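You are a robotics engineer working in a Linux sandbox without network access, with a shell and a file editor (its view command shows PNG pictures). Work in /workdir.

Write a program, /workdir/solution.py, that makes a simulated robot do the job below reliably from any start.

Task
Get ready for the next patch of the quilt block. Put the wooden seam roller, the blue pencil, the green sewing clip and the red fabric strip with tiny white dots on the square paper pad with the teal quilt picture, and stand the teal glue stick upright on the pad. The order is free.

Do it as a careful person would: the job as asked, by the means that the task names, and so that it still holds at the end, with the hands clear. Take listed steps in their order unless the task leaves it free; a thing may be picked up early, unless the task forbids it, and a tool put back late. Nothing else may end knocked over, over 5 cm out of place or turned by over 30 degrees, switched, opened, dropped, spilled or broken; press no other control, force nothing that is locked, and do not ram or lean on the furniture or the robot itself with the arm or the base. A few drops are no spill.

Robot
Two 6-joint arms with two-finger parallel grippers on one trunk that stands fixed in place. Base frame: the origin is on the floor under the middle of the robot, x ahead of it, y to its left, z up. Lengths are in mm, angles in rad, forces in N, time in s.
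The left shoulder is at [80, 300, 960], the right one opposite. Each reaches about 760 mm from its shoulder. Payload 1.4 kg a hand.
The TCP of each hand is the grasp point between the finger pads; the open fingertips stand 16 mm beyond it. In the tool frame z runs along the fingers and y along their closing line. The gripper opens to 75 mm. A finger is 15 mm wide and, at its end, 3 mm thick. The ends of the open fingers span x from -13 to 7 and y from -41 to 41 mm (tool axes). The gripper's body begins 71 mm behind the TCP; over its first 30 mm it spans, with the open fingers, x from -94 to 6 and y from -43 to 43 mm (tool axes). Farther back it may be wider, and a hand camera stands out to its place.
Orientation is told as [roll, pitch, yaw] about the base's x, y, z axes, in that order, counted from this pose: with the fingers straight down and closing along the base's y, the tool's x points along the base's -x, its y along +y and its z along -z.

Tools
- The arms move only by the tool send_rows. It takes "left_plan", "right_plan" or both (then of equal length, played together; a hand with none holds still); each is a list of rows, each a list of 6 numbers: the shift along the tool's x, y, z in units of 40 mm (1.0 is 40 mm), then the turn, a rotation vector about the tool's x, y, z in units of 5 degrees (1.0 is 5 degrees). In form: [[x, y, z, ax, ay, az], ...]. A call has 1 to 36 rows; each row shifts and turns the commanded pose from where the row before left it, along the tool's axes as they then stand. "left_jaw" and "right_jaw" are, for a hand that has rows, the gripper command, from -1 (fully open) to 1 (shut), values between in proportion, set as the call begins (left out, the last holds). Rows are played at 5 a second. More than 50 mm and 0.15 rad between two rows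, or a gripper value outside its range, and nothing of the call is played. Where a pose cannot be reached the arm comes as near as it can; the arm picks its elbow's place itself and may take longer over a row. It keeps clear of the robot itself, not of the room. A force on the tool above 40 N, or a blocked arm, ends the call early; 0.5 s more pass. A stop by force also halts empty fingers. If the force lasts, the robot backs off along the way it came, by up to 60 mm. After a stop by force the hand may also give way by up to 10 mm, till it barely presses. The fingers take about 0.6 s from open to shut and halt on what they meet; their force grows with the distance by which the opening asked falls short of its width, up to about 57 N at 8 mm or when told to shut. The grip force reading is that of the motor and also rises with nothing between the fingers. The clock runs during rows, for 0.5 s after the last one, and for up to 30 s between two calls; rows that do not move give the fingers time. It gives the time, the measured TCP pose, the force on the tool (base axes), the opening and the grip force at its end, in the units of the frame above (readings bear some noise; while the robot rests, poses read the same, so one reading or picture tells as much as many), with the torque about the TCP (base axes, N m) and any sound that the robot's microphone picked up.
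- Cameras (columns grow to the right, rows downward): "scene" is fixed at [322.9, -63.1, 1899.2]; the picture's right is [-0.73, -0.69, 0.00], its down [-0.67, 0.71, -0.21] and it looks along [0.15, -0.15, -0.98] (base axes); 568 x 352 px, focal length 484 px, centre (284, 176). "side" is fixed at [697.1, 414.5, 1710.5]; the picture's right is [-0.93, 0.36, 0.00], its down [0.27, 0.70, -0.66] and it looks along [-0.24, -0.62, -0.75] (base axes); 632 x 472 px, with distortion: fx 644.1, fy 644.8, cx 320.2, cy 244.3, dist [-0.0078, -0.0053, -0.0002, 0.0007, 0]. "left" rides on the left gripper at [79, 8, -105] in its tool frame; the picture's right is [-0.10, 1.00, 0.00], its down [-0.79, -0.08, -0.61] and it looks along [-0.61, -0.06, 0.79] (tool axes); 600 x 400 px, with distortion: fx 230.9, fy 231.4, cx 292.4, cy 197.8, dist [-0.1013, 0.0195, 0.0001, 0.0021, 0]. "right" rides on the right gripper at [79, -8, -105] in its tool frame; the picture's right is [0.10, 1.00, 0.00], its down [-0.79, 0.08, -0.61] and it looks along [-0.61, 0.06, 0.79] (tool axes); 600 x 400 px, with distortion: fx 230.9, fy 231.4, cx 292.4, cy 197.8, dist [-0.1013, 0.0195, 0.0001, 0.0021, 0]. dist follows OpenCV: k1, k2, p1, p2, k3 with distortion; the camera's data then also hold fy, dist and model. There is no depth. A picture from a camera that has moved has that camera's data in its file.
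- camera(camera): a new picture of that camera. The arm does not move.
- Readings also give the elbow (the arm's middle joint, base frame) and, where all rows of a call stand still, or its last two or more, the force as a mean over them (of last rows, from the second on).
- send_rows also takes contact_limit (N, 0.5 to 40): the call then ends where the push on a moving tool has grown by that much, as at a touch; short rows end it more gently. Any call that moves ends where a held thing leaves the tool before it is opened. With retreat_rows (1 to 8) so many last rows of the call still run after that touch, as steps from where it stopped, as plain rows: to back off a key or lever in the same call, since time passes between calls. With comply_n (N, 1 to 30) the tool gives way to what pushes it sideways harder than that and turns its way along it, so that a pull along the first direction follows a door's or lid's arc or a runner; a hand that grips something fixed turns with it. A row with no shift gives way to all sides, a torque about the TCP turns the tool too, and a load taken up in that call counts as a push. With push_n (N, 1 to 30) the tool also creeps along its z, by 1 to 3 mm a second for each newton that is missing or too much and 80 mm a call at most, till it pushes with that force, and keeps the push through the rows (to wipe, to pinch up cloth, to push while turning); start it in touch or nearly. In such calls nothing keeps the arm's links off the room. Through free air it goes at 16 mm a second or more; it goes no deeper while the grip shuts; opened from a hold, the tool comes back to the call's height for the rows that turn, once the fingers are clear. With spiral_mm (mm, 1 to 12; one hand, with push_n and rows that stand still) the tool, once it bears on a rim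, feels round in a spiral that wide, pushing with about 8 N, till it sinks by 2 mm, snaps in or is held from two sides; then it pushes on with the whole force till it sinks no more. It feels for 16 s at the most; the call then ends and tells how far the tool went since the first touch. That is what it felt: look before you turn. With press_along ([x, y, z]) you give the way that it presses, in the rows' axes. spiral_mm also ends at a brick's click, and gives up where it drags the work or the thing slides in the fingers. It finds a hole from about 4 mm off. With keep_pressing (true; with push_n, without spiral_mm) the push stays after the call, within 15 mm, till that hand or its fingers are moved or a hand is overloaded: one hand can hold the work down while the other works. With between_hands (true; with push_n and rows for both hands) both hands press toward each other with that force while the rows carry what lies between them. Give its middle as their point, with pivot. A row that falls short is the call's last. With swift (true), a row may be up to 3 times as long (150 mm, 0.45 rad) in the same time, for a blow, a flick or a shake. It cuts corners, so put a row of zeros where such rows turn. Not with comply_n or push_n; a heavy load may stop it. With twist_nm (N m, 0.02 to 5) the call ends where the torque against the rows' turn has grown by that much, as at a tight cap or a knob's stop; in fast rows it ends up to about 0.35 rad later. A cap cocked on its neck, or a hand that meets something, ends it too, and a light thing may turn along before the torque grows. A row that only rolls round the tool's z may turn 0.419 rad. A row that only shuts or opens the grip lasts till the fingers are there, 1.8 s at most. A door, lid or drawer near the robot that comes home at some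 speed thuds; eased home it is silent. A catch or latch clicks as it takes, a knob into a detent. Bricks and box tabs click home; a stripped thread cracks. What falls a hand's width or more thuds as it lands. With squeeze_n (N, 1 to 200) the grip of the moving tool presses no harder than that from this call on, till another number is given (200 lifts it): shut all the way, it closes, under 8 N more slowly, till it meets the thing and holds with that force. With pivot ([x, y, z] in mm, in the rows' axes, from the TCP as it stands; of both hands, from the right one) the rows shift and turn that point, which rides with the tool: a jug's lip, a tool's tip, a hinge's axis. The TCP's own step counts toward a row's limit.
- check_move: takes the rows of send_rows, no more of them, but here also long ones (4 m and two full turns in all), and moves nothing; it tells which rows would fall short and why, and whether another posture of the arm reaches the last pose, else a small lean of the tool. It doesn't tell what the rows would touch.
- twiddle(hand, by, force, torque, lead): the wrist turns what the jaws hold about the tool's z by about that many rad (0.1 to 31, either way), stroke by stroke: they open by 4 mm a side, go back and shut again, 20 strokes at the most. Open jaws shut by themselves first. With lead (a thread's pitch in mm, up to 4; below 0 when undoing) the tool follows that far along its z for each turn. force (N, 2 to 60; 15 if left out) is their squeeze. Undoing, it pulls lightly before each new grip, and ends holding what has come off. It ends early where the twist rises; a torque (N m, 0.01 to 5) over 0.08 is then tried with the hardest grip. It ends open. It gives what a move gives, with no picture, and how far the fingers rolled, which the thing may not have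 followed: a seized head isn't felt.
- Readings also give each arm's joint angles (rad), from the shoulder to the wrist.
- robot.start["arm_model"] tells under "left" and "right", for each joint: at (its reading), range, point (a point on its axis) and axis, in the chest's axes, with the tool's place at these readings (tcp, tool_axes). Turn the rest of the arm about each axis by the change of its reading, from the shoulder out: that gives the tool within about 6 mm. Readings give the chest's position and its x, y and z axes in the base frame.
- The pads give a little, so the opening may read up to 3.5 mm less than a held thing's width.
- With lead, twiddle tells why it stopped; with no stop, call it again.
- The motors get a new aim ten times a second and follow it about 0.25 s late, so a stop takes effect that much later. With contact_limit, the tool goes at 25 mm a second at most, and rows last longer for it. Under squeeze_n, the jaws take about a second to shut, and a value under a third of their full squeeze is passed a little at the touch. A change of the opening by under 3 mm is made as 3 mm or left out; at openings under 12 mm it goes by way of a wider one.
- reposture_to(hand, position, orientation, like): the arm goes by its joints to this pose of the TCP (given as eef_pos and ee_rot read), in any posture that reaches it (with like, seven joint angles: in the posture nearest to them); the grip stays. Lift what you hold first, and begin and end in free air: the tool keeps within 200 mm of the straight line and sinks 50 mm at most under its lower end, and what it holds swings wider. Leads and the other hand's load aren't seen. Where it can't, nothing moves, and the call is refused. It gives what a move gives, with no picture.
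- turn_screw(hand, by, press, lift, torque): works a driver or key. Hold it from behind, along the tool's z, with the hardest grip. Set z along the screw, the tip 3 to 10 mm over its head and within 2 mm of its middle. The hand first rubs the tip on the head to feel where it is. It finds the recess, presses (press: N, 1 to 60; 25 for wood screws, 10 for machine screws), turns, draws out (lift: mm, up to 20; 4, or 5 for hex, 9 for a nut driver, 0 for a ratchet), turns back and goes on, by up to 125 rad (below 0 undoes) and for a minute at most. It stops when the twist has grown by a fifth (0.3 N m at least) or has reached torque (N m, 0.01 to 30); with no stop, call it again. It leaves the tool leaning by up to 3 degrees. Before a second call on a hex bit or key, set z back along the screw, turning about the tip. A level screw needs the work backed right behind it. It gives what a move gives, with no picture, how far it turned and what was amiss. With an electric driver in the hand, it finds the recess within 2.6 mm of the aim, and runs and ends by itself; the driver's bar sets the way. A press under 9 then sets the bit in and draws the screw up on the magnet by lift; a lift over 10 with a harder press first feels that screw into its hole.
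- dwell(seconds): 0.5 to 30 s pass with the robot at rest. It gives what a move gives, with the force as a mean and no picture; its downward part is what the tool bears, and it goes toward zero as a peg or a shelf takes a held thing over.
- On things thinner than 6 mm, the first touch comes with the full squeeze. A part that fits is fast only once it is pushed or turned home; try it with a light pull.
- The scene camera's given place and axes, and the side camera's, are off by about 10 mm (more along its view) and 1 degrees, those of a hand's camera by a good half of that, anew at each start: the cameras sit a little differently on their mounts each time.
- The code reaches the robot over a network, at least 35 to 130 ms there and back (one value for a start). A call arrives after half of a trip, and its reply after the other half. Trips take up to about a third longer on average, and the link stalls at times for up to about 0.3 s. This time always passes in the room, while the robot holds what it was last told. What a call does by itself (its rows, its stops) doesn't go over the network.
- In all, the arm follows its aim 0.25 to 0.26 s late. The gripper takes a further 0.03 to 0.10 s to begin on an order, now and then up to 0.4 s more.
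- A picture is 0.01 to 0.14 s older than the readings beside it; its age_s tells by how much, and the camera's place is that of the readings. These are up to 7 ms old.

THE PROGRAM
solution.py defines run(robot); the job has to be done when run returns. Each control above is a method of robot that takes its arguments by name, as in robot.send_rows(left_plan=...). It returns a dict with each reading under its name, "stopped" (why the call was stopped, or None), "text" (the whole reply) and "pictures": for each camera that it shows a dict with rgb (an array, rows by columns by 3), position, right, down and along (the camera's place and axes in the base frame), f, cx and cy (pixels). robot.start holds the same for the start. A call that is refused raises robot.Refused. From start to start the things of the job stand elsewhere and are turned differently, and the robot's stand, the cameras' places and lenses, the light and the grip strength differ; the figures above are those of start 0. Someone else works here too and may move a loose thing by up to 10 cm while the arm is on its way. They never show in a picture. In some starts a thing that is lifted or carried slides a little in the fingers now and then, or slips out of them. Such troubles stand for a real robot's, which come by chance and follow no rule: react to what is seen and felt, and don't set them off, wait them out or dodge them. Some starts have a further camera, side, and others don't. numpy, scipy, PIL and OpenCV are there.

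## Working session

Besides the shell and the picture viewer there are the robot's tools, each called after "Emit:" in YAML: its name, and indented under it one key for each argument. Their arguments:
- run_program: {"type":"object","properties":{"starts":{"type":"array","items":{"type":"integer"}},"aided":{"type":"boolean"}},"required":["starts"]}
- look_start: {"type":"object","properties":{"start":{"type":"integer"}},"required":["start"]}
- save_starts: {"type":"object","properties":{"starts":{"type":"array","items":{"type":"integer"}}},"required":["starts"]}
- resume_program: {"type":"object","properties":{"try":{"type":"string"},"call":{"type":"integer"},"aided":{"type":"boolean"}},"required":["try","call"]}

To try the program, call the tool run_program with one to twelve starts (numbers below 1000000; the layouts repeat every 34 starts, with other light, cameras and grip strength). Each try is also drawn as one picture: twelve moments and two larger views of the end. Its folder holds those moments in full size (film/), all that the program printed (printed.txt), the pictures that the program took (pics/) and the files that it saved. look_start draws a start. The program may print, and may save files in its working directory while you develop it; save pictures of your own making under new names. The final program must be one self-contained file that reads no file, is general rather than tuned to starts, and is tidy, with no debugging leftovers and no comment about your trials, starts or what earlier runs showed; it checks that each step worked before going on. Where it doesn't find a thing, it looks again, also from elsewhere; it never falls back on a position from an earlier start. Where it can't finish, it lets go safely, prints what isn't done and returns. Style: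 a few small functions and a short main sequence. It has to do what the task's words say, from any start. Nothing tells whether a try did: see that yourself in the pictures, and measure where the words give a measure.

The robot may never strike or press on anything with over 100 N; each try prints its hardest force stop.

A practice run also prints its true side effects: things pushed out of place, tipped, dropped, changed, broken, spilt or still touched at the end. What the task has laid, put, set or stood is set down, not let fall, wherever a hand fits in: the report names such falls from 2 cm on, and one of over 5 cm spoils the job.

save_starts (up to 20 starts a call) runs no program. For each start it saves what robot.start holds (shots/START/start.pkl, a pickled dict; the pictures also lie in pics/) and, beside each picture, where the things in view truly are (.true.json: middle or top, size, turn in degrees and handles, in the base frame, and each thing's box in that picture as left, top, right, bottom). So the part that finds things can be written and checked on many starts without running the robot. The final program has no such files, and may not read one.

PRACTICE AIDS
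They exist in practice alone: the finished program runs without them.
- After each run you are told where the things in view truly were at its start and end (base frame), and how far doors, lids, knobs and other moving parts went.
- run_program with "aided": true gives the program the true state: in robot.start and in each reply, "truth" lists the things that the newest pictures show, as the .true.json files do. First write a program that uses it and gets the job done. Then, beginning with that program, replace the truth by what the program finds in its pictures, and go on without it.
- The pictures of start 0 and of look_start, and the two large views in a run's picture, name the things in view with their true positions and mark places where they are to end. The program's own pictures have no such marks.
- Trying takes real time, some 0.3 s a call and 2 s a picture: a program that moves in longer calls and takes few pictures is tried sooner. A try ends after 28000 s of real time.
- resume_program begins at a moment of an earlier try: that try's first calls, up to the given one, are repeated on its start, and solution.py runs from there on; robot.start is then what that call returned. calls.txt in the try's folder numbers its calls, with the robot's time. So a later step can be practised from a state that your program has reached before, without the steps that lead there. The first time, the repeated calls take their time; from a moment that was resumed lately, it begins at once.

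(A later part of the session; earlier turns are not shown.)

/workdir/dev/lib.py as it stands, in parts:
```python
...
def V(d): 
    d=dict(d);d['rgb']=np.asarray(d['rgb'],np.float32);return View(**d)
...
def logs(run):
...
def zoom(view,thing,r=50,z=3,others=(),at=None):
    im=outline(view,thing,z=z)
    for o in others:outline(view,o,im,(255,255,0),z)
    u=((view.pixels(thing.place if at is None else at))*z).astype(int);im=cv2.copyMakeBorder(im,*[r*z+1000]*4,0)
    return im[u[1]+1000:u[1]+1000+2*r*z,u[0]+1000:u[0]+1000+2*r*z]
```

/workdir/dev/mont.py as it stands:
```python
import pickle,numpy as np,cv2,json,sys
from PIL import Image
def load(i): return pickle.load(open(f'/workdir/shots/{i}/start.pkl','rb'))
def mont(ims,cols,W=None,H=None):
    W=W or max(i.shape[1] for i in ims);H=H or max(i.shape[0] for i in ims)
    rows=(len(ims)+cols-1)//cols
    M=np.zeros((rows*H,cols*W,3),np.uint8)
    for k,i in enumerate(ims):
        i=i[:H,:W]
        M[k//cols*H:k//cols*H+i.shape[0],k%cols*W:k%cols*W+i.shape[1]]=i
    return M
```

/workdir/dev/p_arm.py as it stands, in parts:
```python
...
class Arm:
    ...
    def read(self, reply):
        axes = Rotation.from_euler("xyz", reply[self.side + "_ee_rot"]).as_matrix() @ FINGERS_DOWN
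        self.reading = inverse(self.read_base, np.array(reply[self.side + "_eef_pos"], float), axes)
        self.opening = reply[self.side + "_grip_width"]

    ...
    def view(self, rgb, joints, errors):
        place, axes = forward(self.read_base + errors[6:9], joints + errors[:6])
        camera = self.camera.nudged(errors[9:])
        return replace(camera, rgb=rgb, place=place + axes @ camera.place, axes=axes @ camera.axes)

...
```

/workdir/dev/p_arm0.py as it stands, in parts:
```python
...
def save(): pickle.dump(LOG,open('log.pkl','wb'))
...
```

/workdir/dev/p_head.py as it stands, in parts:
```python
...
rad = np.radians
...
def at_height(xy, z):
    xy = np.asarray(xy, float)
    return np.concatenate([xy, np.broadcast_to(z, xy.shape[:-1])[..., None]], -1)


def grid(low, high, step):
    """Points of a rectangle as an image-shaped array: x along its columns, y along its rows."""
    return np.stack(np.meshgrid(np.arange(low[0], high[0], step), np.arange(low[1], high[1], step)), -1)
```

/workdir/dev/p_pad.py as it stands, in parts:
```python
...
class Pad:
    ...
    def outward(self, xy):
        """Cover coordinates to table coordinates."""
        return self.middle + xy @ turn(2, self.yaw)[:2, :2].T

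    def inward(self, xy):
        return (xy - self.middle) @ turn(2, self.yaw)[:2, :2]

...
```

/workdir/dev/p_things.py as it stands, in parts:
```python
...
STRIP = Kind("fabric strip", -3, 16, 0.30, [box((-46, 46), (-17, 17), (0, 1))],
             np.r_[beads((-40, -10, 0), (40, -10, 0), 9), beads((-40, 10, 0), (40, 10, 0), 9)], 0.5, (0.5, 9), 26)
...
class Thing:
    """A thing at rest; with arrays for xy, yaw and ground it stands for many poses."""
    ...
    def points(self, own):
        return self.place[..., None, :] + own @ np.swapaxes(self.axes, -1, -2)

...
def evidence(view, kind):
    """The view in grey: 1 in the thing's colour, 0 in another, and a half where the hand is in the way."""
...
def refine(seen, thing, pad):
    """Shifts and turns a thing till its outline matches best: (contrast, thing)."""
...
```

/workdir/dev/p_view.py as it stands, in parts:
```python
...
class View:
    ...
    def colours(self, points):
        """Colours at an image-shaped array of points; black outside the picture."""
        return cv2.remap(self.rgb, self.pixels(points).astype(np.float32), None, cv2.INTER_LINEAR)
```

View /workdir/dev/z.png

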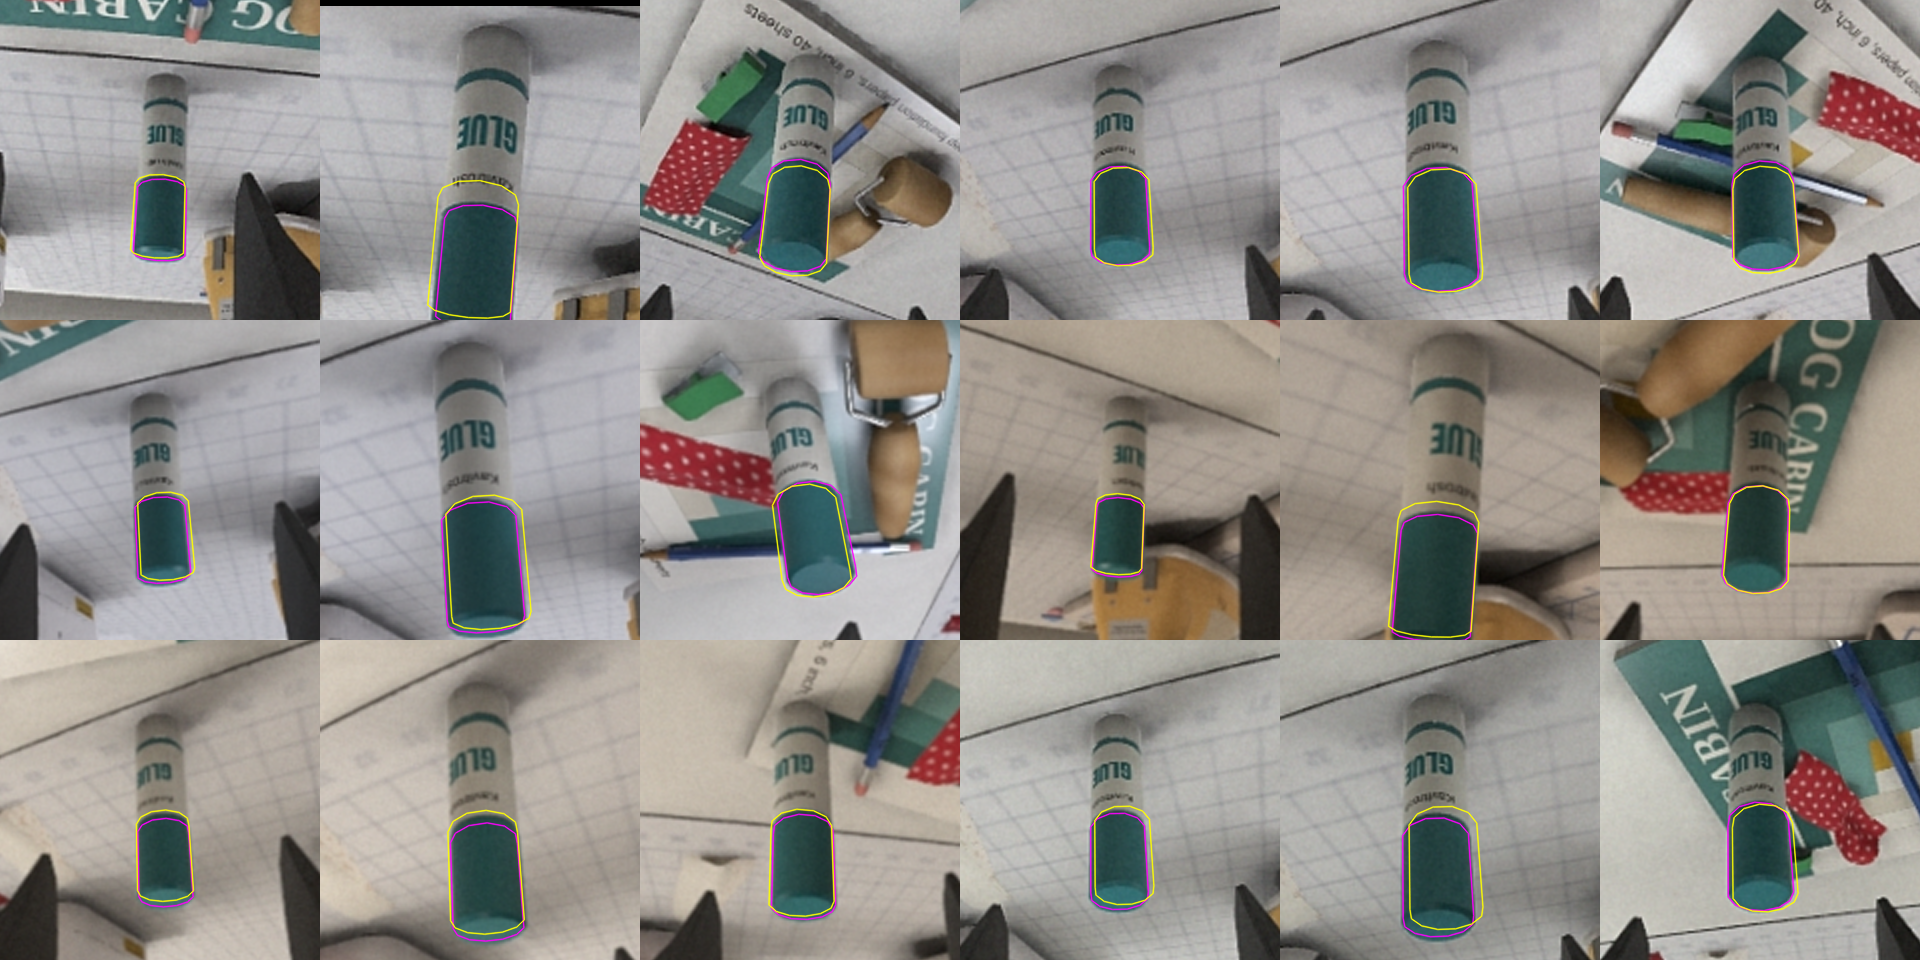

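```bash
cd /workdir/dev; cat > t13.py <<'EOF'
from lib import *
ims=[]
for run in('008_start3','008_start7','008_start12','008_start19'):
    L=[l for l in logs(run) if l['tag']=='find' and not l['scene']]
    for l in L[1:2]+L[len(L)//2:len(L)//2+1]+L[-2:]:
        seen=evidence(l['view'],STRIP);sc,t=refine(seen,l['last'],l['pad'])
        print(run,bool(l['got']),round(sc,2),t.xy-l['last'].xy,l['true'] and (t.xy-l['true'][0],l['true'][2].get('lies_open')))
        ims.append(zoom(l['view'],t,r=100,z=2,at=l['last'].place))
Image.fromarray(mont(ims,4)).save('z.png')
EOF
python3 t13.py
```

```text
008_start3 True 0.88 [ 3.44 -4.49] None
008_start3 True 0.79 [-0.09 -1.  ] None
008_start3 True 0.71 [-7.56 14.67] None
008_start3 False 0.34 [-21.54  16.72] None
008_start7 True 0.82 [-5.71  9.32] None
008_start7 True 0.81 [ 3.93 -3.22] None
008_start7 True 0.59 [-2.7  10.06] None
008_start7 False 0.6 [ 6.81 39.86] None
008_start12 True 0.85 [-0.61 -3.95] None
008_start12 True 0.83 [-19.62 -11.64] None
008_start12 True 0.55 [-3.    3.72] None
008_start12 False 0.32 [ -7.18 -16.44] None
008_start19 True 0.83 [ 5.09 -2.28] None
008_start19 True 0.71 [9.88 0.25] None
008_start19 True 0.63 [ 4.84 -0.44] None
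008_start19 True 0.64 [-0.22  1.99] None
```

View /workdir/dev/z.png

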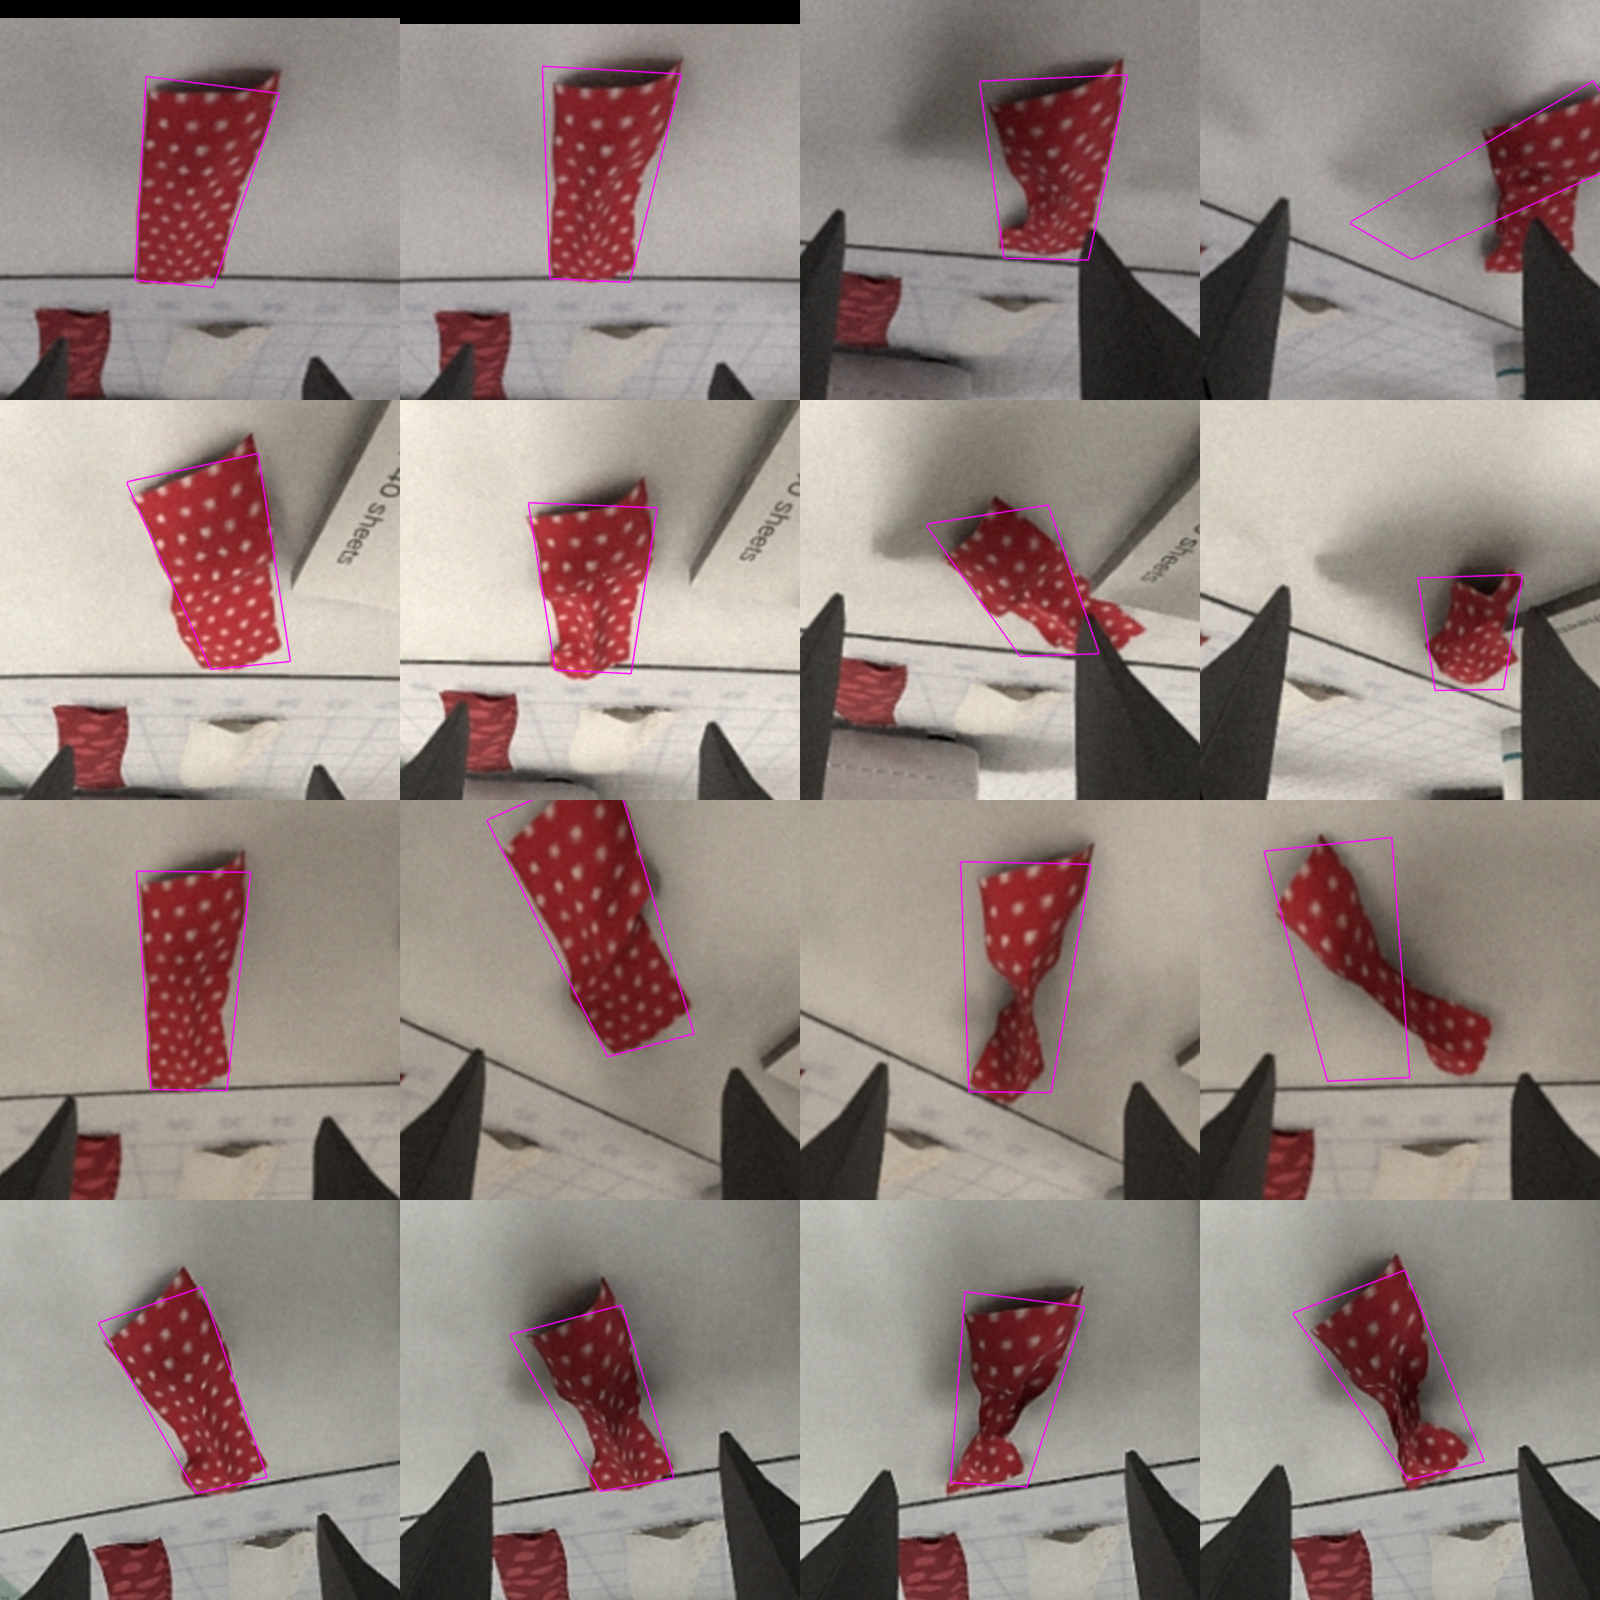

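```bash
cd /workdir/dev; cat > t14.py <<'EOF'
from lib import *
import glob,os
rows=[]
def feats(view,t):
    pts=t.points(at_height(grid((-40,-14),(40,14),.7),0));c=view.colours(pts).reshape(-1,3)
    ar=view.colours(t.points(at_height(grid((-60,-40),(60,40),2),0))).reshape(-1,3);ar=ar[ar.min(1)>.65*ar.max(1)];ar=ar[ar.max(1)>70]
    if len(ar)<20:return None
    w=np.median(ar,0);c=c/w
    red=c[c[:,0]>1.3*c[:,1]]
    if len(red)<50:return None
    return [np.median(red[:,0]),np.median(red[:,0]-red[:,1]),np.percentile(red[:,0]-red[:,1],80),np.median(red[:,1]/red[:,0]),np.percentile(red[:,0],20)]
def add(view,truth,pad,tp,tag):
    seen=evidence(view,STRIP)
    for n,t in truth.items():
        if n in('dotted fabric strip','dark leafy fabric strip','dark striped fabric strip') and 'own_corners' in t:
            c=np.array(t['own_corners'])[:,:2];d=c[2]+c[3]-c[0]-c[1];y=np.arctan2(d[1],d[0])+pad.yaw-tp.yaw
            sc,g=refine(seen,Thing(STRIP,pad.outward(tp.inward(np.array(t['centre'][:2]))),y),pad)
            f=sc>.4 and feats(view,g)
            if f:rows.append((n.split()[-3],tag,sc,*f))
S=pickle.load(open('scene.pkl','rb'))
for i in range(20):
    v,pad,T=S[i];tp=T['foundation paper pad'];add(V(v),T,Pad(**pad),Pad(np.array(tp['centre'][:2]),rad(tp['yaw'])),'scene')
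for run in sorted(os.listdir('/workdir/runs')):
    if run[:3] not in('006','007'):continue
    L=[l for l in logs(run) if l['tag']=='find'];tp=L[0]['truth']['foundation paper pad'];tp=Pad(np.array(tp['centre'][:2]),rad(tp['yaw']))
    for l in L:add(l['view'],l['truth'],L[0]['pad'],tp,'scene' if l['scene'] else 'hand')
for n in('dotted','leafy','striped'):
    for tag in('scene','hand'):
        a=np.array([r[2:] for r in rows if r[:2]==(n,tag)])
        if len(a):print(n,tag,len(a),'\n',np.percentile(a,[0,5,50,95,100],axis=0))
EOF
python3 t14.py
```

```text
dotted scene 90 
 [[0.8  0.75 0.48 0.5  0.32 0.7 ]
 [0.8  0.77 0.48 0.51 0.34 0.72]
 [0.86 0.82 0.52 0.53 0.38 0.78]
 [0.88 1.19 0.78 0.8  0.4  1.13]
 [0.89 1.36 0.87 0.91 0.41 1.3 ]]
dotted hand 141 
 [[0.42 0.7  0.41 0.45 0.23 0.64]
 [0.57 0.77 0.48 0.51 0.29 0.68]
 [0.85 0.83 0.54 0.58 0.33 0.8 ]
 [0.9  1.29 0.86 0.91 0.45 1.22]
 [0.92 1.54 1.09 1.16 0.48 1.45]]
leafy scene 4 
 [[0.66 0.59 0.43 0.45 0.27 0.57]
 [0.66 0.59 0.43 0.45 0.27 0.57]
 [0.67 0.61 0.44 0.45 0.28 0.58]
 [0.68 0.61 0.44 0.46 0.29 0.58]
 [0.68 0.61 0.44 0.46 0.3  0.58]]
leafy hand 150 
 [[0.4  0.57 0.34 0.36 0.3  0.44]
 [0.47 0.61 0.36 0.38 0.34 0.53]
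 [0.63 0.64 0.39 0.41 0.4  0.6 ]
 [0.76 0.67 0.42 0.44 0.46 0.63]
 [0.79 0.72 0.44 0.47 0.48 0.69]]
striped scene 4 
 [[0.66 0.59 0.43 0.45 0.27 0.57]
 [0.67 0.59 0.43 0.45 0.27 0.57]
 [0.68 0.61 0.44 0.45 0.28 0.58]
 [0.68 0.61 0.44 0.46 0.29 0.58]
 [0.68 0.61 0.44 0.46 0.3  0.58]]
striped hand 150 
 [[0.43 0.58 0.35 0.36 0.3  0.44]
 [0.48 0.61 0.36 0.38 0.34 0.56]
 [0.63 0.64 0.39 0.41 0.4  0.6 ]
 [0.77 0.67 0.42 0.44 0.45 0.62]
 [0.8  0.68 0.43 0.45 0.47 0.64]]
```

```bash
cd /workdir/dev; python3 - <<'EOF'
s=open('t14.py').read()
a=s.index('def feats');b=s.index('def add')
s=s[:a]+'''def feats(view,t):
    inner, around = (view.colours(t.points(at_height(grid(-half, half, 1.5), 0))).reshape(-1,3) for half in (np.array([40, 14]), np.array([60, 40])))
    red=inner[inner[:,0]>1.4*inner[:,1],0]
    if len(red)<20:return None
    return [np.median(red)/np.percentile(around[:,0],70),np.median(red)/np.percentile(around[:,0],60),np.percentile(red,70)/np.percentile(around[:,0],70)]
'''+s[b:]
open('t14.py','w').write(s)
EOF
python3 t14.py
```

```text
dotted scene 90 
 [[0.8  0.74 0.76 0.79]
 [0.8  0.76 0.78 0.8 ]
 [0.86 0.81 0.82 0.85]
 [0.88 0.92 0.99 0.95]
 [0.89 0.97 1.02 1.02]]
dotted hand 141 
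 [[0.42 0.69 0.71 0.73]
 [0.57 0.76 0.79 0.78]
 [0.85 0.83 0.85 0.85]
 [0.9  1.   1.06 1.03]
 [0.92 1.4  1.95 1.44]]
leafy scene 4 
 [[0.66 0.6  0.61 0.67]
 [0.66 0.6  0.62 0.67]
 [0.67 0.61 0.62 0.67]
 [0.68 0.61 0.63 0.68]
 [0.68 0.61 0.63 0.68]]
leafy hand 150 
 [[0.4  0.6  0.62 0.64]
 [0.47 0.61 0.63 0.67]
 [0.63 0.65 0.67 0.7 ]
 [0.76 0.82 0.95 0.86]
 [0.79 0.98 1.26 1.05]]
striped scene 4 
 [[0.66 0.59 0.61 0.66]
 [0.67 0.6  0.61 0.67]
 [0.68 0.61 0.63 0.67]
 [0.68 0.61 0.63 0.68]
 [0.68 0.61 0.63 0.68]]
striped hand 150 
 [[0.43 0.6  0.62 0.64]
 [0.48 0.61 0.63 0.67]
 [0.63 0.64 0.67 0.69]
 [0.77 0.71 0.89 0.76]
 [0.8  0.97 1.17 1.05]]
```

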